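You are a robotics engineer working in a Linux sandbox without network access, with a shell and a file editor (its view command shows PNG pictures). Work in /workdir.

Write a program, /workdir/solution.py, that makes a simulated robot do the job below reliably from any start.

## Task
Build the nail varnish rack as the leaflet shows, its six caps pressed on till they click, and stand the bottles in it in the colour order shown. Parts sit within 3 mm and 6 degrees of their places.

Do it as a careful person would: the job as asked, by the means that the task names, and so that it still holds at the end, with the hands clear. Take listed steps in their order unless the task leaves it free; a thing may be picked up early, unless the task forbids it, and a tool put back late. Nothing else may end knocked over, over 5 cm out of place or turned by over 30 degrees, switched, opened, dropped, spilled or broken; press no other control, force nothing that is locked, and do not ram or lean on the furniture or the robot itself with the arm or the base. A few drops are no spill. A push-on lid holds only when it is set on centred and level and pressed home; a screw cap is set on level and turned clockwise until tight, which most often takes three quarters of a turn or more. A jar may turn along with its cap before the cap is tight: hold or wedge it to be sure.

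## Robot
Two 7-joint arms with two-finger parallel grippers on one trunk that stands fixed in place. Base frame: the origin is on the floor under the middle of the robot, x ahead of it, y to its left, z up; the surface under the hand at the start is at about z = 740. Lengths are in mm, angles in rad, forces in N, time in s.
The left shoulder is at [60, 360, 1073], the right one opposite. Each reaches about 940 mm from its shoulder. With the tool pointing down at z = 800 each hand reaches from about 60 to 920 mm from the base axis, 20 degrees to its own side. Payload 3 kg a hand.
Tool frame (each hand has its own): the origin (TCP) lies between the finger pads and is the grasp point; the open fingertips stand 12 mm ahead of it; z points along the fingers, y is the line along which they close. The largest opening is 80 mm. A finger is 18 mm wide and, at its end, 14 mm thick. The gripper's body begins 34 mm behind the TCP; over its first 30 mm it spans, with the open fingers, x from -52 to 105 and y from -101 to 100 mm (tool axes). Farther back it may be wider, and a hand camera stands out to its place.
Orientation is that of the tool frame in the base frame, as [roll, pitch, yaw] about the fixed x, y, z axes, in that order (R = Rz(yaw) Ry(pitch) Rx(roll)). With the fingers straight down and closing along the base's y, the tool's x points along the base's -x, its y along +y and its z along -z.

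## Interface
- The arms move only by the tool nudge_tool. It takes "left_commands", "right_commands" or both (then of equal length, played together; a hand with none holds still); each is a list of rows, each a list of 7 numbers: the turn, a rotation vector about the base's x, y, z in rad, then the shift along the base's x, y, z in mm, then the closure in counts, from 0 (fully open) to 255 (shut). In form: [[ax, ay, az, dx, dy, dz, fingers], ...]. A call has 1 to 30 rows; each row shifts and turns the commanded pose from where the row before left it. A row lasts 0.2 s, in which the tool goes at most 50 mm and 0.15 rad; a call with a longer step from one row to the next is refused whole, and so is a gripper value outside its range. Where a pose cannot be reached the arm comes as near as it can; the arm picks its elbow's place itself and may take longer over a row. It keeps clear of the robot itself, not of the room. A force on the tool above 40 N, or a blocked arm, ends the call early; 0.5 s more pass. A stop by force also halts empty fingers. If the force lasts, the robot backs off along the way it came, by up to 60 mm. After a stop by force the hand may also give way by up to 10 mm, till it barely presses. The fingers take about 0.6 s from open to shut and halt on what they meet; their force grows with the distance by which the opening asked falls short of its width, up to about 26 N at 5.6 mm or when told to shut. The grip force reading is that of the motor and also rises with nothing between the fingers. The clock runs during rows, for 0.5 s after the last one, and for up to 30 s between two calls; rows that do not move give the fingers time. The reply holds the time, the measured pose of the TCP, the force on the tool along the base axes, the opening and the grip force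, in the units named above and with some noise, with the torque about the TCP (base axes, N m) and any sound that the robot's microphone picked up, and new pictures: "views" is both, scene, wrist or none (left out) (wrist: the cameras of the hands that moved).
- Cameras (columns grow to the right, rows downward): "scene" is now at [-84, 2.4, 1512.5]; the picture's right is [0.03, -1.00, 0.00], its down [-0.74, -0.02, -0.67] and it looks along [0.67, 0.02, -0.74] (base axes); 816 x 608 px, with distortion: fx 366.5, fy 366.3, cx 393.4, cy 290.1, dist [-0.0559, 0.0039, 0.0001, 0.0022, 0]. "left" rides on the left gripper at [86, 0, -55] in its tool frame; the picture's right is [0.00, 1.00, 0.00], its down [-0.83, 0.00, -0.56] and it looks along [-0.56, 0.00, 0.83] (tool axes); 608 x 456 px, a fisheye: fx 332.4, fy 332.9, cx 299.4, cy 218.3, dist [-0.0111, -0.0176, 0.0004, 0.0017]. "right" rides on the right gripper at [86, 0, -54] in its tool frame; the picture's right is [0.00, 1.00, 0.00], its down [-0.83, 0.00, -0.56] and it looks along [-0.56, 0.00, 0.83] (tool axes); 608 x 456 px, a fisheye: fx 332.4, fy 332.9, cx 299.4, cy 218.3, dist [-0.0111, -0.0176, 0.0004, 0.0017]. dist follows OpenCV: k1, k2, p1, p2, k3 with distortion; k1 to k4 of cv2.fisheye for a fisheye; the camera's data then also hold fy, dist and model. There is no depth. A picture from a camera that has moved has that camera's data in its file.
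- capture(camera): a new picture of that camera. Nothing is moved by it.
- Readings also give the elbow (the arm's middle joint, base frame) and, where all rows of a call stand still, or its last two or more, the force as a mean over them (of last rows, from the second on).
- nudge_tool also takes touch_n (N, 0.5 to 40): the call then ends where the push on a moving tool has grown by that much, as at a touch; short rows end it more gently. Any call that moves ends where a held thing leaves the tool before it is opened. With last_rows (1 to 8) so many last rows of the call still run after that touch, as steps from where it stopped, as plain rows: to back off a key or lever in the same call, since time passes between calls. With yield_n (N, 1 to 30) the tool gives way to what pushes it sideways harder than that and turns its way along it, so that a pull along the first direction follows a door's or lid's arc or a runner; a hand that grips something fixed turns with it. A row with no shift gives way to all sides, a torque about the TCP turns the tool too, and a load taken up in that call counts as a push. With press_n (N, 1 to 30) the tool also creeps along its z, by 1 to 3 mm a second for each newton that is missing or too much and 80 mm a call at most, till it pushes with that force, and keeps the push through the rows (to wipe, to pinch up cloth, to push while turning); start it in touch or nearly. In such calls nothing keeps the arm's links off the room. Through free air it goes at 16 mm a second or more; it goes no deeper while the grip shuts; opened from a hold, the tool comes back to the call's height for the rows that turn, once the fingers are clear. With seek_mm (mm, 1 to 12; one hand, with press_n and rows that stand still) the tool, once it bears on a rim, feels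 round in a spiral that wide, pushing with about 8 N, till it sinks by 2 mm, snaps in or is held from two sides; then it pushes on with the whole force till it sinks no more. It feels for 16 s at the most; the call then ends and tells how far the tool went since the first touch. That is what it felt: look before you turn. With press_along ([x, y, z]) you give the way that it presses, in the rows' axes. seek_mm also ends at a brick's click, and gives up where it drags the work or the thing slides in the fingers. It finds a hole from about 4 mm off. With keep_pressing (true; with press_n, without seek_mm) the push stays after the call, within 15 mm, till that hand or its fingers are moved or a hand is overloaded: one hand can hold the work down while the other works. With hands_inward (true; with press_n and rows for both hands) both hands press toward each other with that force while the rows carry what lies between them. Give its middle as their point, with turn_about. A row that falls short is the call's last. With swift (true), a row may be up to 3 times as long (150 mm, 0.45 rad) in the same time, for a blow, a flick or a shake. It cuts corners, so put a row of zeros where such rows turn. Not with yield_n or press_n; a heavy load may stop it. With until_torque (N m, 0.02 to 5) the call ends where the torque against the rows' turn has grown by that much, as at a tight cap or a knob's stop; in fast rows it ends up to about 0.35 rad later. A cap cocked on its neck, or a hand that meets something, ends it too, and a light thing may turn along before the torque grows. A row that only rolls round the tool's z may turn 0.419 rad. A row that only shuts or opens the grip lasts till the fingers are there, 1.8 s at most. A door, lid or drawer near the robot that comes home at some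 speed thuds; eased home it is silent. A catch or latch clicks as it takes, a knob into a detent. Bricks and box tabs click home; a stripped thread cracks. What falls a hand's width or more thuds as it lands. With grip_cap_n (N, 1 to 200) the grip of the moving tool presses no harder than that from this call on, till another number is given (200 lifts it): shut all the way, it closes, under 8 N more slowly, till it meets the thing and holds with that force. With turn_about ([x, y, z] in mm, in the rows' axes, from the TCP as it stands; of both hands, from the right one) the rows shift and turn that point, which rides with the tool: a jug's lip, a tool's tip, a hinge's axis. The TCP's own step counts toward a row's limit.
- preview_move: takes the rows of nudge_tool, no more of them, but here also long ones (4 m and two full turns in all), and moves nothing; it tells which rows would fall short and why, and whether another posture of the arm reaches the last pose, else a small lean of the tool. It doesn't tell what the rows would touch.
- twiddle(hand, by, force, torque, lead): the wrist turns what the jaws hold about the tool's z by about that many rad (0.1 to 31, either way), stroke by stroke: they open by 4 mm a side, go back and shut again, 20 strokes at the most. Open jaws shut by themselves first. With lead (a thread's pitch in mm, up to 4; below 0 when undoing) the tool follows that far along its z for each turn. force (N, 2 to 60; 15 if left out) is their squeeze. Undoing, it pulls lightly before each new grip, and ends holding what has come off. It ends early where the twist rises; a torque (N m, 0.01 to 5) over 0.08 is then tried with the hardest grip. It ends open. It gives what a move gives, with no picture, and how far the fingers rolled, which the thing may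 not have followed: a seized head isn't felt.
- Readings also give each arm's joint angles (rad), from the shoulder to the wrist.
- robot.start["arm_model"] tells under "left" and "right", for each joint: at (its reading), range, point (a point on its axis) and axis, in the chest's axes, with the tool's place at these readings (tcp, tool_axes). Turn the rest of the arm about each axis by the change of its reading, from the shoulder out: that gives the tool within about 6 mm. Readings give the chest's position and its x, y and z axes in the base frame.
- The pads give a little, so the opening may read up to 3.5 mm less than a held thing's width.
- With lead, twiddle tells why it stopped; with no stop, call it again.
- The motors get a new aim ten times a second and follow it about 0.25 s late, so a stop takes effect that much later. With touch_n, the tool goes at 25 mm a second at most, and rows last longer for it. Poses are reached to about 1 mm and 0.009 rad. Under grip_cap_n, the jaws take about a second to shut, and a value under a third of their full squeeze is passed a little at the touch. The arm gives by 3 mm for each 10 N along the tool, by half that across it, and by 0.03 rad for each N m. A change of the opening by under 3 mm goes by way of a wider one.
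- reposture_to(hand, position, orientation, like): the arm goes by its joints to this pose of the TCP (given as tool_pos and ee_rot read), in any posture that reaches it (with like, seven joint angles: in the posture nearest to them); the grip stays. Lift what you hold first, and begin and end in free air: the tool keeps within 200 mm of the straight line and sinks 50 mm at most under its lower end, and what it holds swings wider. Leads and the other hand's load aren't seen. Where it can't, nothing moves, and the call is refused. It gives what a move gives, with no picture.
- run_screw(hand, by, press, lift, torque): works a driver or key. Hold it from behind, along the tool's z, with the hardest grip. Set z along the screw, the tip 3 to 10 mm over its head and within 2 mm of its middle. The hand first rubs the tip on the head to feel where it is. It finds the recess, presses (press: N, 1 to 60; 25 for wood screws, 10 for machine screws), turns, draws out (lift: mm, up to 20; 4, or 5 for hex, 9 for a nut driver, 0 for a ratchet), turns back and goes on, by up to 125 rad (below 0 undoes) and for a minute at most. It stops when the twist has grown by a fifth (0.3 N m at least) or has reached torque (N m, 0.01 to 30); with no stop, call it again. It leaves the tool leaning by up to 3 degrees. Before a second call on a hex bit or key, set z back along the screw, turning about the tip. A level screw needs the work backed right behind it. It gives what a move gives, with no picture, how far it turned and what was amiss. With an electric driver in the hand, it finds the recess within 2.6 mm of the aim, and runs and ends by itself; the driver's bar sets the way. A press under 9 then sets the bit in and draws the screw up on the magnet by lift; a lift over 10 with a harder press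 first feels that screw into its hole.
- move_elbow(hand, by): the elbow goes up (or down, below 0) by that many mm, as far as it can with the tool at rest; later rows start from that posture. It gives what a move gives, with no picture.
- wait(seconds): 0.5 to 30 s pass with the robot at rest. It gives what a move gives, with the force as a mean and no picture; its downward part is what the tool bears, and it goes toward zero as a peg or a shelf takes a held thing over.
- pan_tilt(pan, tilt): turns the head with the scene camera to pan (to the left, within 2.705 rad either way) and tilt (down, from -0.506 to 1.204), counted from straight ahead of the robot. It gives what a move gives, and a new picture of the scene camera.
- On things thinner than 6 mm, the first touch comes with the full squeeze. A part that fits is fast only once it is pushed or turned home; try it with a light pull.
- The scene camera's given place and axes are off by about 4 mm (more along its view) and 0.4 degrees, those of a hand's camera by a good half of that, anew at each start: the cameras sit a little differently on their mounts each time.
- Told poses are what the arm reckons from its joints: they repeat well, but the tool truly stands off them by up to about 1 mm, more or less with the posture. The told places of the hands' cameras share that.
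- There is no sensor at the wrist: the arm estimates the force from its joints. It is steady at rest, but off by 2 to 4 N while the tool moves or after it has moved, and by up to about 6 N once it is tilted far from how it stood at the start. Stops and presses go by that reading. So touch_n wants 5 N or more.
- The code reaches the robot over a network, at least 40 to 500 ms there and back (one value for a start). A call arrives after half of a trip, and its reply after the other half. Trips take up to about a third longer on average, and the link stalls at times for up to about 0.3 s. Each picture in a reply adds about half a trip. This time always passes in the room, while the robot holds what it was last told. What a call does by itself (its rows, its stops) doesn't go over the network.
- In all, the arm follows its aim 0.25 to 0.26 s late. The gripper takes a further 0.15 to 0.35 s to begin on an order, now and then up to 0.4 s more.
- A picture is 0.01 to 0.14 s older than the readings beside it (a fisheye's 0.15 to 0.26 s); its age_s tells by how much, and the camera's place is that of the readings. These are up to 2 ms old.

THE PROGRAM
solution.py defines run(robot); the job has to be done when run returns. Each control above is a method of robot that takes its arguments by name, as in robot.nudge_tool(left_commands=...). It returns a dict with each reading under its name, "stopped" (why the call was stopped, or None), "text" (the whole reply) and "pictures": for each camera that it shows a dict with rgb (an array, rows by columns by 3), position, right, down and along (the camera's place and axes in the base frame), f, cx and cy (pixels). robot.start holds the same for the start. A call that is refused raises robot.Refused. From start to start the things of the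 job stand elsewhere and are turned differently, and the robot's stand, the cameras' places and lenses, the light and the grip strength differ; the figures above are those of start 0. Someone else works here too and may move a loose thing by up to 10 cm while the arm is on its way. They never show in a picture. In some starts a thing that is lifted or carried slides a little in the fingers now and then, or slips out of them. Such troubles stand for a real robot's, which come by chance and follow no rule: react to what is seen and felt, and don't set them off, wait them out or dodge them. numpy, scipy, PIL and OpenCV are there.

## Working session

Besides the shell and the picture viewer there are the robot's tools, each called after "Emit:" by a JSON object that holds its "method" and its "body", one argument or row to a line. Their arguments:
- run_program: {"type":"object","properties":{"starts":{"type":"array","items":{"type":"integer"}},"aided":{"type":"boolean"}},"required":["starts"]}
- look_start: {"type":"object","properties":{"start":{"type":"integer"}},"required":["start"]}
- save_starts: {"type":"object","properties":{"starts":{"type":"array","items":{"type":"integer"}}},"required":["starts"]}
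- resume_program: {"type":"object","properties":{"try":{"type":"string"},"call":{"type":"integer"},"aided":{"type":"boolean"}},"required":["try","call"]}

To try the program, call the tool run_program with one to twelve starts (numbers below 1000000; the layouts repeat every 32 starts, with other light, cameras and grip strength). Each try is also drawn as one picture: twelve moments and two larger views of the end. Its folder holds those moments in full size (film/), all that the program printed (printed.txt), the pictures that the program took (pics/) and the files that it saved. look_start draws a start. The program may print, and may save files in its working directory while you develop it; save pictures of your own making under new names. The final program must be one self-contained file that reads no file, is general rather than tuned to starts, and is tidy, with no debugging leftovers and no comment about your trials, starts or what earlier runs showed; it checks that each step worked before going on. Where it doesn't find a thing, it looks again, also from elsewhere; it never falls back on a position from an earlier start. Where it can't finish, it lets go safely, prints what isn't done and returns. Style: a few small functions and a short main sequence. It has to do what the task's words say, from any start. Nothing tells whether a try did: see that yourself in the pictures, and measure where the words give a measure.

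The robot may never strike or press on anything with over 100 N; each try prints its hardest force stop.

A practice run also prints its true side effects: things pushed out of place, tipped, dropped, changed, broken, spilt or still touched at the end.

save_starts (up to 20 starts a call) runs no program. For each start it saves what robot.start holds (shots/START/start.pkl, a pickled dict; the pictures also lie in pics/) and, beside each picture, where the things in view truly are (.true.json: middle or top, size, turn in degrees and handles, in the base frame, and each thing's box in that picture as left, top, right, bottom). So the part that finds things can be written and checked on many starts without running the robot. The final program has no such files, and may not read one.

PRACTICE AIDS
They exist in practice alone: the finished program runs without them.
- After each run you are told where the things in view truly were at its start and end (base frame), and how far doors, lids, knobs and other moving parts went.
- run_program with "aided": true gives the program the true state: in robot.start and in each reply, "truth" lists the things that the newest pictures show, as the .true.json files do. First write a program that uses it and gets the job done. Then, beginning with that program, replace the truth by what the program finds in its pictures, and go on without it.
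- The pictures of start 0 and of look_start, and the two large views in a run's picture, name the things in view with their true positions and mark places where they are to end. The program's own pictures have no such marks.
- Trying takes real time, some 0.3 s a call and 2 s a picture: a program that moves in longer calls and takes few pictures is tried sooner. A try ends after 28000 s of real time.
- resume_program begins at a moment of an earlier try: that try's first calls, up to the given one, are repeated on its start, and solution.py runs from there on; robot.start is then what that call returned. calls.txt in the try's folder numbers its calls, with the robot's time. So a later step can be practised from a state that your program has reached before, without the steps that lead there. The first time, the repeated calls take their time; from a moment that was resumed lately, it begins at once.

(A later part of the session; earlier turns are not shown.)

```bash
cd /workdir; ls; ps aux | grep -E "python|space" | head; cat /tmp/o0 /tmp/o1 2>/dev/null | tail -80; wc -l src/*.py
```

```text
build.sh
dev
last.sh
old
pics
runs
shots
solution.py
src
start0
t.py
tab.py
tables
agent     9422  0.0  0.0   4320  2648 ?        S    02:47   0:00 grep -E python|space
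0 224 197 8 95s rack 4 missing [] shelf 0.64 [689.  95. 806.] T25 [ 0.8 -0.2  0.1] yaw+0.2 tilt+0;
2 226 207 8 78s rack 4 missing [] shelf 0.63 [626.  58. 800.] T32 [-0.1 -1.2  1.1] yaw+9.5 tilt+1;
4 226 836 20 178s rack 5 missing [] shelf 0.71 [606.  99. 783.] T24 [ 0.1 -1.   0.1] yaw-5.1 tilt+1;
6 227 330 20 268s rack 3 missing [] shelf 0.51 [494.  65. 790.] T151 [-0.7 -1.4 -1.8] yaw+6.8 tilt+4;
8 231 339 20 357s rack 3 missing ['gold'] shelf 0.56 [411. 165. 755.] T176 [ 0.4 -0.9  0.6] yaw+0.2 tilt+2;
1 224 240 20 202s rack 4 missing [] shelf 0.51 [688.  95. 807.] T25 [ 0.5 -0.5  0.6] yaw+0.5 tilt+0;
3 226 249 20 201s rack 4 missing [] shelf 0.53 [625.  58. 799.] T31 [-1.1 -0.6  0. ] yaw+8.9 tilt-0;
5 227 287 8 156s rack 3 missing ['shelf'] 
7 231 296 8 194s rack 3 missing [] gold 0.36 [ 242. -397.  749.] T101 at [ 242. -397.  749.]; shelf 0.47 [274. 313. 842.] T73 [-130.5   47.8   96.1] yaw+41.5 tilt+73 !!!!;
9 234 247 8 243s rack 5 missing ['teal'] blue 0.78 [ 887. -109.  779.] T0 [ 3.9 -1.7  0.5] tilt+0 !!!!; purple 0.54 [ 674. -220.  785.] T0 [ 3.2 -3.2  0.8] tilt+0 !!!!; shelf 0.54 [601.  79. 764.] T34 [ 1.7 -0.2  0.1] yaw-0.2 tilt-1; gold 0.35 [ 793. -335.  756.] T59 at [ 793. -335.  756.];
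11 235 741 8 49s rack 20 missing [] white 0.53 [ 672. -237.  767.] T98 [ 0.7 -0.5 -0.2] tilt+1;
13 225 95 8 184s rack 2 missing ['side'] 
  221 src/s1_shapes.py
  225 src/s2_vision.py
  305 src/s3_find.py
  269 src/s4_plan.py
  158 src/s5_table.py
  450 src/s6_act.py
 1628 total
```

```bash
cd /workdir; cat build.sh; cat dev/wrap.py
```

```text
#!/bin/bash
# ./build.sh -> dev build (with logging); ./build.sh final -> clean build
cd /workdir
python3 - "$1" <<'P'
import glob,sys
s="\n\n\n".join(open(f).read().strip("\n") for f in sorted(glob.glob('src/s*.py')))+"\n"
if sys.argv[1]=='final': s="".join(l for l in s.splitlines(True) if '# DEV' not in l)
else: s='import os; os.environ["OPENBLAS_NUM_THREADS"]="1"\n'+s+open('dev/wrap.py').read()
open('solution.py','w').write(s); compile(s,'solution.py','exec'); print(s.count("\n"),'lines')
P


# ================= dev harness
import pickle as _pk, sys as _sys, time as _time, traceback as _tb
np.set_printoptions(precision=1, suppress=True, linewidth=200)
_LOG = []; _REC = []; _run = run; _BENCH = []; _STATES = {}
def _vec(T): return np.r_[T[:3, 3], Rotation.from_matrix(T[:3, :3]).as_rotvec() / DEG]
def _f(a): return "[" + " ".join("%.1f" % x for x in a) + "]"
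def _log(*a): _LOG.append("%d " % len(_REC) + " ".join(map(str, a)))
_print = print
def print(*a): _log("PRINT", *a); _print("call", len(_REC), *a)
_refit = refit
def _truth():
    for _, _, r in _REC[::-1][:1]:
        t = r.get("truth")
        if t: return t["things"] if isinstance(t, dict) else t
    return []
def _err(t):
    c = [q for q in _truth() if t.kind in q["name"] and (t.kind != "bottle" or t.colour in q["name"])]
    if not c: return ""
    q = min(c, key=lambda q: norm(q["centre"] - t.middle))
    if t.kind == "cap" and norm(q["centre"] - t.middle) > 25: return ""
    return "ERR %s T%.0f%s" % (_f(t.middle - q["centre"]), q["tilt"], "" if t.colour else " yaw %+.1f" % ((heading(t.pose) / DEG - q["yaw"]) % 180 - 90))
def _tilt(t): return np.arccos(np.clip(t.pose[2, 2], -1, 1)) / DEG
def refit(things, views, others, spread, frame=None, guesses=()):
    t = things[0]; before = t.pose; m0 = t.middle; share = t.share = _refit(things, views, others, spread, frame, guesses)
    who = _sys._getframe(1).f_code.co_name
    if who == "refit_resting": who = _sys._getframe(2).f_code.co_name
    if who not in ("locate", "find_leaflet"):
        R = frame[:3, :3] if frame is not None else np.eye(3)
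        _log("  fit", who, t, len(things), "share %.2f" % share, _f((t.middle - m0) @ R), _f(rotation_between(before, t.pose) @ R / DEG), "at", _f(t.pose[:3, 3]), "T%.0f" % _tilt(t), _err(t))
    return share
def _trace(cls, name, before=None, after=None):
    old = getattr(cls, name)
    def new(self, *a, **k):
        if before: _log(name, before(self, *a, **k))
        r = old(self, *a, **k)
        if after: _log("  " + name, after(self, r, *a, **k))
        return r
    setattr(cls, name, new)
def _tool(T): return "%s tilt %.0f yaw %.0f" % (_f(T[:3, 3]), np.arcsin(-T[2, 0]) / DEG, heading(T @ DOWN) / DEG)
def _things(ts): return "; ".join("%s %s%s %.2f" % (t.colour or t.kind, ",".join("%.0f" % x for x in t.middle), " T%.0f" % _tilt(t) if _tilt(t) > 1.5 else "", getattr(t, "share", 0)) for t in ts)
def _snap(t):
    if t.leaflet: _STATES[len(_REC)] = ([(x.kind, x.colour, x.pose, x.seat) for x in t.known], t.room, list(t.shunned))
    return ""
_trace(Builder, "transfer", lambda s, t, tr, seat=None: _snap(s.table) + "%s %s %s cost %.1f w%d %s -> %s" % (t, tr.hand, "SEAT" if seat is not None and tr.final else "relay" if seat is not None else "aside", tr.cost, tr.width, _tool(t.pose @ tr.grasp), "SNATCH" if tr.target is None else _tool(tr.target @ tr.grasp)))
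_trace(Builder, "hover", lambda s, p, g: _f(p), lambda s, arm, *a: arm.hand + " " + _tool(arm.pose))
_trace(Builder, "push", lambda s, arm, path: "%s %s -> %s" % (arm.hand, _tool(path[0]), _tool(path[-1])))
_trace(Arm, "lower", None, lambda arm, r, target, *a: "short %.1f off %s F %s gap %.1f" % (r, _f((arm.held.pose - target)[:2, 3]), _f(arm.reply[arm.hand + "_contact_force"]), arm.gap))
_trace(Builder, "build", lambda s, **k: _BENCH.append(s) or "")
_trace(Table, "update", lambda s, v: _snap(s) + "%d views" % len(v), lambda s, r, *a: "rack %d missing %s: " % (len(s.rack), list(s.missing().elements())) + _things([s.base] + s.loose))
_DROPS = None
if _DROPS:
    _swing = Arm.swing; _seen = collections.Counter(); _plan = {}
    def _dropping(arm, goal):
        t = arm.held
        if not _plan:
            rnd = np.random.default_rng(int(abs(sum(arm.robot.start["left_tool_pos"])) * 10))
            _plan.update({k: (rnd.integers(1, n + 1), rnd.uniform(0.1, 1)) for k, n in _DROPS.items()})
        if t and apart(arm.pose, goal)[0] > 40:
            _seen[t.kind] += 1
            if t.kind in _plan and _seen[t.kind] == _plan[t.kind][0]:
                way = sweep(arm.hand, arm.pose, goal, 10); _swing(arm, way[int(_plan[t.kind][1] * len(way))]); _log("DROP", t, _tool(arm.pose))
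                arm.open(arm.gap + 10); raise Trouble("TEST drop " + str(t))
        _swing(arm, goal)
    Arm.swing = _dropping
class _Robot:
    def __init__(self, robot): self.r = robot; self.start = robot.start; self.Refused = robot.Refused
    def __getattr__(self, name):
        def call(**k):
            try: r = getattr(self.r, name)(**k)
            except self.Refused as e: _log("REFUSED", name, k.get("position"), str(e)[:200]); raise
            _REC.append((name, k, {**r, "pictures": {c: {**p, "rgb": None} for c, p in (r.get("pictures") or {}).items()}}))
            odd = [l[:150] for l in r["text"].split("\n") if not l.startswith(("left_", "right_", "chest", "head", "time", "left joints", "right joints")) and l.strip()]
            odd = [l for l in odd if not l.startswith("stops so far")]
            odd = ["touch" if "changed by as much as was asked" in l else l for l in odd]
            if odd and name != "capture": _log("    >", *odd)
            return r
        return call
def run(robot):
    t0 = _time.time()
    try: _run(_Robot(robot))
    except Exception: print(_tb.format_exc()[-900:])
    if getattr(robot, "replay", 0) != 1:
        _snap(_BENCH[0].table)
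        _pk.dump(({**robot.start, "pictures": {}}, _REC), open("rec.pkl", "wb")); open("log.txt", "w").write("\n".join(_LOG) + "\n"); _pk.dump(_STATES, open("states.pkl", "wb"))
    _print("real %.0f" % (_time.time() - t0), "cpu %.0f" % _time.process_time())
_locate = locate
def locate(things, *a):
    things[0].share = _locate(things, *a); return things[0].share
```

```bash
cd /workdir; kill -- -$(cat /tmp/bash_jobs.1000/6eee8fbc2aaf/pid); cat src/s1_shapes.py src/s2_vision.py
```

```text
"""Builds the nail varnish rack and stands the bottles in it in the leaflet's colour order.

Lengths are in mm and angles in rad. A pose is a 4 x 4 matrix in the robot's base frame. A thing's own
frame lies in the middle of its foot, with x from the rack's front to its back, y to the left and z up.
"""
import collections
import contextlib
import copy
import functools
import itertools
from dataclasses import dataclass, field

import cv2
import numpy as np
from numpy.linalg import inv, norm
from scipy.spatial.transform import Rotation

DEG = np.pi / 180
UP = np.array([0.0, 0.0, 1.0])
TABLE_Z = 740.0
AHEAD = (650, 0)  # where the robot begins to look
HANDS = ("left", "right")

# The leaflet: rows from the lowest shelf up, each from left to right.
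ROWS = (("red", "orange", "yellow"), ("green", "teal", "blue"), ("purple", "pink", "white"))
HUES = {"red": 358, "orange": 26, "gold": 43, "yellow": 50, "green": 112, "teal": 181, "blue": 226,
        "purple": 277, "pink": 330}
STEPS = ((-46, 26), (0, 54), (46, 82))  # a side's steps: middle and height
SLOTS = (88, -88)
WELLS = (48, 0, -48)
PLATE, SLOT_TOP, PIN, SHELF_TOP, WELL_FLOOR, MAT_TOP = 10, 22, 22, 13, 4, 6


# ---------------------------------------------------------------- poses

def shift(x=0.0, y=0.0, z=0.0):
    pose = np.eye(4)
    pose[:3, 3] = x, y, z
    return pose


def turn(x=0.0, y=0.0, z=0.0):
    pose = np.eye(4)
    pose[:3, :3] = cv2.Rodrigues(np.array([x, y, z], float))[0]
    return pose


DOWN = turn(y=np.pi)  # the tool with its fingers down and its camera toward the robot


def carry(pose, points):
    return points @ pose[:3, :3].T + pose[:3, 3]


def heading(pose):
    return np.arctan2(pose[1, 0], pose[0, 0])


def rotation_between(a, b):
    return Rotation.from_matrix(b[:3, :3] @ a[:3, :3].T).as_rotvec()


def apart(a, b):
    """The distance and the angle in degrees between two poses."""
    return np.array([norm((b - a)[:3, 3]), norm(rotation_between(a, b)) / DEG])


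def unit(vectors):
    return vectors / (norm(vectors, axis=-1, keepdims=True) + 1e-12)


def wrap(angle, middle=0.0):
    return (angle - middle + np.pi) % (2 * np.pi) - np.pi + middle


# ---------------------------------------------------------------- shapes

class Shape:
    """Boxes (x, y, half x, half y, foot, top), turned parts (x, y, [(z, radius), ...]) and the rims of
    holes (x, y, z, radius). `step` is the spacing of the points on its edges."""

    def __init__(self, boxes=(), turned=(), rims=(), step=4.0):
        self.boxes = [np.array([[x - a, y - b, foot], [x + a, y + b, top]], float) for x, y, a, b, foot, top in boxes]
        self.turned = [(np.array([x, y, 0.0]), np.array(profile, float)) for x, y, profile in turned]
        self.step = step
        self.hulls = [np.array(list(itertools.product(*box.T))) for box in self.boxes]
        for axis, profile in self.turned:
            rings = [self.arc(axis, (z, r, 0), (z, r, 2 * np.pi))[:, :3] for z, r in profile]
            self.hulls += [np.vstack(pair) for pair in zip(rings, rings[1:])]
        self.corners = np.vstack(self.hulls)
        self.low, self.high = self.corners.min(0), self.corners.max(0)
        self.middle = (self.low + self.high) / 2
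        self.radius = norm(self.corners - self.middle, axis=1).max()
        circles = [self.arc(np.array([x, y, 0.0]), (z, r, 0), (z, r, 2 * np.pi)) for x, y, z, r in rims]
        self.edges = np.vstack([np.zeros((0, 6)), *circles, *self.box_edges()])

    def spaced(self, a, b, length):
        count = max(1, round(length / self.step))
        return a + np.outer((np.arange(count) + 0.5) / count, np.subtract(b, a))

    def arc(self, axis, a, b):
        """Points and tangents on a turned surface between two places (z, radius, angle)."""
        dz, dr, da = np.subtract(b, a)
        z, r, angle = self.spaced(a, b, norm([dz, dr, da * a[1]])).T
        c, s = np.cos(angle), np.sin(angle)
        return np.c_[axis + np.c_[r * c, r * s, z], unit(np.c_[dr * c - da * r * s, dr * s + da * r * c, dz + 0 * z])]

    def box_edges(self):
        """Points and tangents on the outer edges of the united boxes."""
        for corners in self.hulls[:len(self.boxes)]:
            for a, b in itertools.combinations(corners, 2):
                if np.count_nonzero(a != b) == 1:
                    points = self.spaced(a, b, norm(b - a))
                    around = np.array(list(itertools.product((-0.1, 0.1), repeat=3)))
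                    points = points[self.holds(points[:, None] + around).sum(1) == 2]
                    yield np.c_[points, np.tile(unit(b - a), (len(points), 1))]

    def holds(self, points, margin=0.0):
        inside = np.zeros(points.shape[:-1], bool)
        for low, high in self.boxes:
            inside |= ((points > low - margin) & (points < high + margin)).all(-1)
        for axis, profile in self.turned:
            z = points[..., 2]
            near = norm((points - axis)[..., :2], axis=-1) < np.interp(z, *profile.T) + margin
            inside |= near & (z > profile[0, 0] - margin) & (z < profile[-1, 0] + margin)
        return inside

    def crossed(self, points, eye):
        """Which of the lines from points to `eye` pass through the shape."""
        lines, crossed = eye - points + 1e-9, np.zeros(len(points), bool)
        for index, hull in enumerate(self.hulls):
            inset = 0.15 * (index < len(self.boxes))
            ends = (np.array([hull.min(0) + inset, hull.max(0) - inset])[:, None] - points) / lines
            enters, leaves = ends.min(0).max(1).clip(0), ends.max(0).min(1).clip(None, 1)
            hit = np.flatnonzero(enters < leaves)
            if not inset and len(hit):
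                hit = hit[self.holds(points[hit] + np.linspace(enters[hit], leaves[hit], 12)[..., None] * lines[hit], -0.3).any(0)]
            crossed[hit] = True
        return crossed

    def outline(self, eye):
        """The edges, and the silhouette of the turned parts as seen from `eye`."""
        parts = [self.edges]
        for axis, profile in self.turned:
            x, y, z = eye - axis
            dz, dr = np.diff(profile, axis=0).T
            grazing = np.arccos(np.clip((profile[:-1, 1] + dr / dz * (z - profile[:-1, 0])) / (np.hypot(x, y) + 1e-9), -1, 1))
            angles = np.r_[np.pi * (z < profile[0, 0]), grazing, np.pi * (z > profile[-1, 0])]
            path = np.c_[np.repeat(profile, 2, axis=0), np.repeat(angles, 2)[1:-1]]
            for a, b in zip(path, path[1:]):
                if abs(a[2] - b[2]) > 0.1 or (a[0] != b[0] and 0 < a[2] < np.pi):
                    for side in (1, -1):
                        parts.append(self.arc(axis, *(np.array([a, b]) * (1, 1, side) + (0, 0, np.arctan2(y, x)))))
        return np.vstack(parts)


def slot_walls(y):
    return [(0, y + dy, 73, 1.6, 5, SLOT_TOP) for dy in (-7.5, 7.5)] + [(x, y, 1.5, 9.05, 5, SLOT_TOP) for x in (-71.5, 71.5)]


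SHAPES = {
    "mat": Shape([(0, 0, 150, 389.5, 0, MAT_TOP)], step=12),
    "leaflet": Shape([(0.2, 0, 0.2, 210, 0, 296), (-0.2, -132.5, 0.2, 46.5, 10, 78)], step=8),
    "base": Shape([(0, 0, 80, 108, 0, PLATE - 1), *slot_walls(SLOTS[0]), *slot_walls(SLOTS[1])], step=5),
    "side": Shape([(x, 0, 23, 4.9, 0, z) for x, z in STEPS],
                  [(x, 0, [(z, 3), (z + PIN - 1.5, 3), (z + PIN, 2)]) for x, z in STEPS], step=3),
    "shelf": Shape([(0, 0, 22, 103, 0, SHELF_TOP)], step=3.5,
                   rims=[(0, y, SHELF_TOP, 16.1) for y in WELLS] + [(0, y, SHELF_TOP, 3.75) for y in SLOTS]),
    "cap": Shape(turned=[(0, 0, [(0, 8), (11.6, 8), (14, 6)])], step=1,
                 rims=[(0, 0, 0, 3.75), (0, 0, 0, 8), (0, 0, 11.6, 8), (0, 0, 14, 6)]),
    "bottle": Shape(turned=[(0, 0, [(0, 13.7), (1.5, 14.9), (32.5, 14.9), (39, 9.6), (73.5, 8.5), (75.6, 7.5)])],
                    rims=[(0, 0, 39, 9.6)], step=2.5),
}


@functools.cache
def hand_shape(gap):
    """The fingers and the palm, in the tool frame."""
    fingers = [(0, side * (gap / 2 + thick / 2), wide, thick / 2, foot, top) for side in (1, -1)
               for wide, thick, foot, top in ((9, 14, -8, 12.2), (10, 20, -16, -8), (10.5, 26.5, -34, -16))]
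    return Shape(fingers + [(0, 0, 24, 102, -50, -34), (0, 0, 31, 102, -100, -50)], step=50)


@dataclass(eq=False)
class Thing:
    kind: str
    colour: str = ""
    pose: np.ndarray = None
    shape: Shape = None
    seat: np.ndarray = None  # its pose on the base, once it is a part of the rack
    views: list = field(default_factory=list)  # the last pictures that show it where it is

    def __post_init__(self):
        self.shape = self.shape or SHAPES[self.kind]

    def __str__(self):
        return f"{self.colour} {self.kind}".strip()

    def at(self, pose):
        return Thing(self.kind, self.colour, pose, self.shape)

    @property
    def middle(self):
        return carry(self.pose, self.shape.middle)

    @property
    def points(self):
        return carry(self.pose, np.r_[self.shape.corners, self.shape.edges[:, :3]])

    def holds(self, points, margin=0.0):
        return self.shape.holds(carry(inv(self.pose), points), margin)


# Each part with its pose on the base, in the leaflet's order.
LEAFLET = ([Thing("side", "", shift(0, y, PLATE)) for y in SLOTS]
           + [Thing("shelf", "", shift(x, 0, PLATE + z)) for x, z in STEPS]
           + [Thing("cap", "gold", shift(x, y, PLATE + z + SHELF_TOP)) for x, z in STEPS for y in SLOTS]
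           + [Thing("bottle", colour, shift(x, y, PLATE + z + WELL_FLOOR))
              for (x, z), row in zip(STEPS, ROWS) for y, colour in zip(WELLS, row)])


# ---------------------------------------------------------------- pictures

MOUNT = shift(86, 0, -54.3) @ turn(y=-34.35 * DEG) @ turn(z=90 * DEG)  # a hand camera in its tool frame


class View:
    """A picture with its camera's lens and pose, and the hand that is in the way."""

    def __init__(self, picture, pose=None, hand=None):
        if pose is None:
            pose = shift(*picture["position"])
            pose[:3, :3] = np.transpose([picture[axis] for axis in ("right", "down", "along")])
        self.pose, self.hand, self.rgb = pose, hand, np.asarray(picture["rgb"], np.uint8)
        self.focal = np.array([picture["f"], picture.get("fy", picture["f"])])
        self.centre = np.array([picture["cx"], picture["cy"]])
        self.dist = np.r_[picture.get("dist", ()), np.zeros(5)]
        self.fisheye = picture.get("model") == "fisheye"

    @property
    def eye(self):
        return self.pose[:3, 3]

    def moved(self, pose):
        view = copy.copy(self)
        view.pose, view.hand = pose, None
        return view

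    def pixels(self, points):
        q, k = (points - self.eye) @ self.pose[:3, :3], self.dist
        if self.fisheye:
            r = np.hypot(q[..., 0], q[..., 1]) + 1e-9
            angle = np.minimum(np.arctan2(r, q[..., 2]), 1.4)
            flat = q[..., :2] * (angle * np.polyval([*k[3::-1], 1], angle ** 2) / r)[..., None]
        else:
            flat = np.clip(q[..., :2] / np.maximum(q[..., 2:], 1), -1.6, 1.6)
            r2, skew = (flat ** 2).sum(-1, keepdims=True), k[[3, 2]]
            flat = flat * (np.polyval([k[4], k[1], k[0], 1], r2) + 2 * (flat @ skew)[..., None]) + r2 * skew
        return flat * self.focal + self.centre

    def shows(self, pixels):
        inside = ((pixels > 3) & (pixels < np.array(self.rgb.shape[1::-1]) - 4)).all(-1)
        return inside & (norm(pixels - self.centre, axis=-1) < (self.focal[0] * 0.95 if self.fisheye else np.inf))

    def hidden(self, points, things):
        """Which points have one of the things between them and the camera."""
        rays, hidden = unit(self.eye - points), np.zeros(len(points), bool)
        for thing in [*things, *([self.hand] if self.hand else [])]:
            near = np.flatnonzero(~hidden & (norm(np.cross(thing.middle - points, rays), axis=1) < thing.shape.radius))
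            hidden[near] = thing.shape.crossed(carry(inv(thing.pose), points[near] + rays[near]), carry(inv(thing.pose), self.eye))
        return hidden

    def outline(self, things, others):
        """The points and tangents of the things' edges that this view shows."""
        points, tangents = [], []
        for thing in things:
            edges = thing.shape.outline(carry(inv(thing.pose), self.eye))
            points.append(carry(thing.pose, edges[:, :3]))
            tangents.append(edges[:, 3:] @ thing.pose[:3, :3].T)
        points, tangents = np.vstack(points), np.vstack(tangents)
        keep = self.shows(self.pixels(points)) & (norm(np.cross(unit(points - self.eye), tangents), axis=1) > 0.3)
        keep[keep] = ~self.hidden(points[keep], [*things, *others])
        return points[keep], tangents[keep]

    def likeness(self, colour):
        """How much each pixel looks like the colour, from 0 to 1."""
        rgb = cv2.GaussianBlur(np.float32(self.rgb), (0, 0), 0.7) + 1
        grey = rgb[::4, ::4].reshape(-1, 3)
        grey = grey[(grey.min(1) > 0.72 * grey.max(1)) & (grey.max(1) > 40)]
        hue, saturation, value = cv2.split(cv2.cvtColor(rgb / np.median(grey, axis=0), cv2.COLOR_RGB2HSV))
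        if colour == "black":
            return ramp(value, 0.45, 0.25) * ramp(value * saturation, 0.2, 0.1)
        if colour == "white":
            return ramp(value, 0.35, 0.9) * ramp(saturation, 0.3, 0.15)
        near = ramp(abs((hue - HUES[colour] + 180) % 360 - 180), *((11, 5) if 20 < HUES[colour] < 60 else (18, 10)))
        vivid = ramp(saturation, 0.25, 0.4) if colour == "pink" else ramp(saturation, 0.55, 0.75)
        return near * np.maximum(vivid * ramp(value * saturation, 0.14, 0.3), ramp(value * saturation, 0.6, 0.8))

    def free_of(self, things):
        """A mask of the pixels that show neither the things nor the hand."""
        grid = np.indices(self.rgb.shape[1::-1]).T
        mask = np.ascontiguousarray(self.shows(grid), np.uint8)
        for thing in [*things, *([self.hand] if self.hand else [])]:
            for hull in thing.shape.hulls:
                if thing.shape.boxes and len(hull) == 8:
                    faces = [np.linspace(hull[face], hull[np.roll(face, -1)], 8, axis=1).reshape(-1, 3) for face in BOX_FACES]
                else:
                    faces = [hull[cv2.convexHull(np.float32(self.pixels(carry(thing.pose, hull))), returnPoints=False)[:, 0]]]
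                for face in faces:
                    cv2.fillPoly(mask, [np.int32(self.pixels(carry(thing.pose, face)).round())], 0)
        return np.float32(cv2.erode(mask, np.ones((5, 5))))


RING = np.array([turn(z=angle * DEG)[:3, 1] for angle in range(0, 360, 30)])
BOX_FACES = np.array([[0, 1, 3, 2], [4, 5, 7, 6], [0, 1, 5, 4], [2, 3, 7, 6], [0, 2, 6, 4], [1, 3, 7, 5]])
LIGHT = np.float32(np.linspace(0, 1, 256) ** 2.2)  # blurred edges keep their place only in linear light
CONTRASTS = np.float32([[0.33, 0.34, 0.33], [1.2, -1.2, 0], [0.7, 0.7, -1.4]])  # brightness and two of colour


def ramp(values, nothing, full):
    return np.clip((values - nothing) / (full - nothing), 0, 1)


def sample(image, pixels):
    return cv2.remap(image, np.float32(pixels), None, cv2.INTER_LINEAR, borderMode=cv2.BORDER_REPLICATE)


# ---------------------------------------------------------------- fitting shapes to the edges in pictures

FINE = 0.5  # px between the samples across an edge


def edge_profiles(view, things, others, frame, spread):
    """For each edge point in sight: how it moves across its edge with the pose, and the contrast there."""
    points, tangents = view.outline(things, others)
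    if len(points) < 4:
        return None
    pixels = view.pixels(points)
    along = unit(view.pixels(points + 0.1 * tangents) - pixels)
    across = along[:, ::-1] * (1, -1)
    axes = frame[:3, :3].T
    motions = [*axes, *(np.cross(axis, points - frame[:3, 3]) for axis in axes)]
    slopes = np.transpose([((view.pixels(points + 1e-3 * m) - pixels) * across).sum(1) * 1e3 for m in motions]) * spread
    line = pixels[:, None] + np.arange(-62, 63)[:, None] * FINE * across[:, None]
    image = cv2.LUT(view.rgb, LIGHT)
    light = np.mean([sample(image, line + d * along[:, None]) for d in (-1.5, 0, 1.5)], axis=0)
    colours, level = light @ CONTRASTS.T, cv2.dilate(light.max(-1), np.ones((1, 17)))[:, 2:-2] + 0.005
    return slopes, 50 * norm(colours[:, 4:] + colours[:, 3:-1] - colours[:, 1:-3] - colours[:, :-4], axis=-1) / level ** 0.55


def likeliest_move(slopes, contrast, offset):
    """A random search for the move that lays the most points on edges."""
    strength = contrast / (contrast + 6)
    strength = np.float32(strength * contrast / (cv2.dilate(contrast, np.ones((1, 9))) + 1e-6))
    random, best = np.random.default_rng(0), np.zeros(6)
    rows, reach = np.arange(len(slopes))[::1 + len(slopes) // 500], np.median(norm(slopes, axis=1))
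    for blur in (0.3, 0.2, 0.15, 0.1, 0.07, 0.05, 0.03, 0.02):
        soft = cv2.GaussianBlur(strength, (0, 1), max(1.0, blur * reach / FINE))
        sizes = np.where(random.random((800, 6)) < 0.2 + 2 * blur, 1.6, 3 * blur) * np.linspace(0, 1, 800)[:, None] ** 0.5
        moves = best + sizes * random.standard_normal(sizes.shape)
        columns = np.clip(np.rint(moves @ slopes[rows].T / FINE).astype(int) + soft.shape[1] // 2, 0, soft.shape[1] - 1)
        best = moves[np.argmax(soft[rows, columns].mean(1) * (1 - 0.008 * ((moves + offset) ** 2).sum(1)))]
    return best


def nearest_edges(contrast, expected):
    """The place (px) and strength (0 to 1) of the best edge near each expected place."""
    before, here, after = contrast[:, :-2], contrast[:, 1:-1], contrast[:, 2:]
    between = 0.5 * (after - before) / np.maximum(2 * here - before - after, 1e-3)
    places = (np.arange(here.shape[1]) - here.shape[1] // 2 + np.clip(between, -0.5, 0.5)) * FINE
    strength = (here >= before) * (here > after) * here ** 2 / (here ** 2 + 16)
    best = np.arange(len(here)), np.argmax(strength * np.exp(-((places - expected[:, None]) / 2.5) ** 2), axis=1)
    return places[best], strength[best]


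def fit(things, views, others, spread, frame=None):
    """Fits things, as one rigid body, to pictures. `spread` tells how far they may be off along and about the
    axes of `frame`. Gives the move that corrects their poses and the share of their edges that was found; edges
    that all run one way count for little."""
    frame = shift(*things[0].middle) if frame is None else frame
    spread = np.array(spread) * (1, 1, 1, DEG, DEG, DEG)
    offset, move, share = np.zeros(6), np.eye(4), 0.0
    for searching in (True, True, False):
        moved = [thing.at(move @ thing.pose) for thing in things]
        profiles = [p for p in (edge_profiles(view, moved, others, frame, spread) for view in views) if p]
        if not profiles:
            return move, 0.0
        slopes, contrast = (np.vstack(part) for part in zip(*profiles))
        step = likeliest_move(slopes, contrast, offset) if searching else np.zeros(6)
        for _ in range(6):
            places, strength = nearest_edges(contrast, slopes @ step)
            weights = strength / (1 + ((places - slopes @ step) / 1.2) ** 2) ** 2
            step = np.linalg.solve((slopes.T * weights) @ slopes + np.eye(6), slopes.T @ (weights * places) - offset)
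        facing = (unit(slopes[:, :2] / spread[:2]) @ RING[:6, :2].T) ** 2
        offset, share = offset + step, min(weights.sum() / (len(weights) + 4), *1.25 * weights @ facing / (facing.sum(0) + 2))
        move = frame @ shift(*(offset * spread)[:3]) @ turn(*(offset * spread)[3:]) @ inv(frame)
    return move, share


def likelier(view, thing):
    """What speaks for or against a pose besides the share of edges: a shelf's bare underside fits its top as well,
    and a cap's hole shows dark where it faces the camera."""
    if thing.kind != "cap" or thing.pose[:3, 2] @ unit(view.eye - thing.middle) > -0.35:
        return -0.12 * (thing.kind == "shelf" and thing.pose[2, 2] < -0.5)
    inner, outer = np.median(sample(view.rgb[..., 1], view.pixels(carry(thing.pose, np.array([1.5 * RING, 5.8 * RING])))), axis=1)
    return 0.08 if inner < 0.7 * outer else -0.08


def refit(things, views, others, spread, frame=None, guesses=()):
    """Moves things to where the pictures show them, trying further guesses at the pose of the first one too.
    Gives the share of their edges that was found."""
    others, fitted = [other for other in others if other not in things], []
    for pose in (things[0].pose, *guesses):
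        jump = pose @ inv(things[0].pose)
        move, share = fit([thing.at(jump @ thing.pose) for thing in things], views, others, spread, frame)
        merit = share + 0.015 * (not fitted) + sum(likelier(view, things[0].at(move @ pose)) for view in views[:1])
        fitted.append((merit, share, move @ jump))
    _, share, move = max(fitted, key=lambda result: result[0])
    for thing in things:
        thing.pose = move @ thing.pose
    return share


PAD_CORNERS = ((8.7, 1.5, 9.2), (8.7, 9.4, 9.4), (10.5, 8.4, -6.4), (8.7, 7.55, -6.7), (-6.5, 7.15, -7.0), (-8, 0.8, -6.1))


def pad_edges(gap):
    """The outline of the two black finger pads, as a thing in the tool frame."""
    shape = Shape([(0, 0, 0.1, 0.1, 0, 0.1)], step=0.7)
    shape.edges = np.zeros((0, 6))
    for side in (1, -1):
        corners = (np.array(PAD_CORNERS) + (0, gap / 2, 0)) * (1, side, 1)
        for a, b in zip(corners, corners[1:]):
            points = shape.spaced(a, b, norm(b - a))[1:-1]
            shape.edges = np.r_[shape.edges, np.c_[points, np.tile(unit(b - a), (len(points), 1))]]
    return Thing("pads", pose=np.eye(4), shape=shape)


def camera_mount(views):
    """Where a hand's camera truly sits, from how it sees the pads of the open fingers."""
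    fitted = []
    for y, z in itertools.product((-2.5, 0, 2.5), (-4, 0, 4)):
        guess = MOUNT @ shift(0, y, z)
        move, share = fit([pad_edges(80)], [view.moved(guess) for view in views], [], (2, 2, 2, 0.01, 0.01, 0.05), guess)
        fitted.append((share, inv(move) @ guess))
    return max(fitted, key=lambda pair: pair[0])[1]
```

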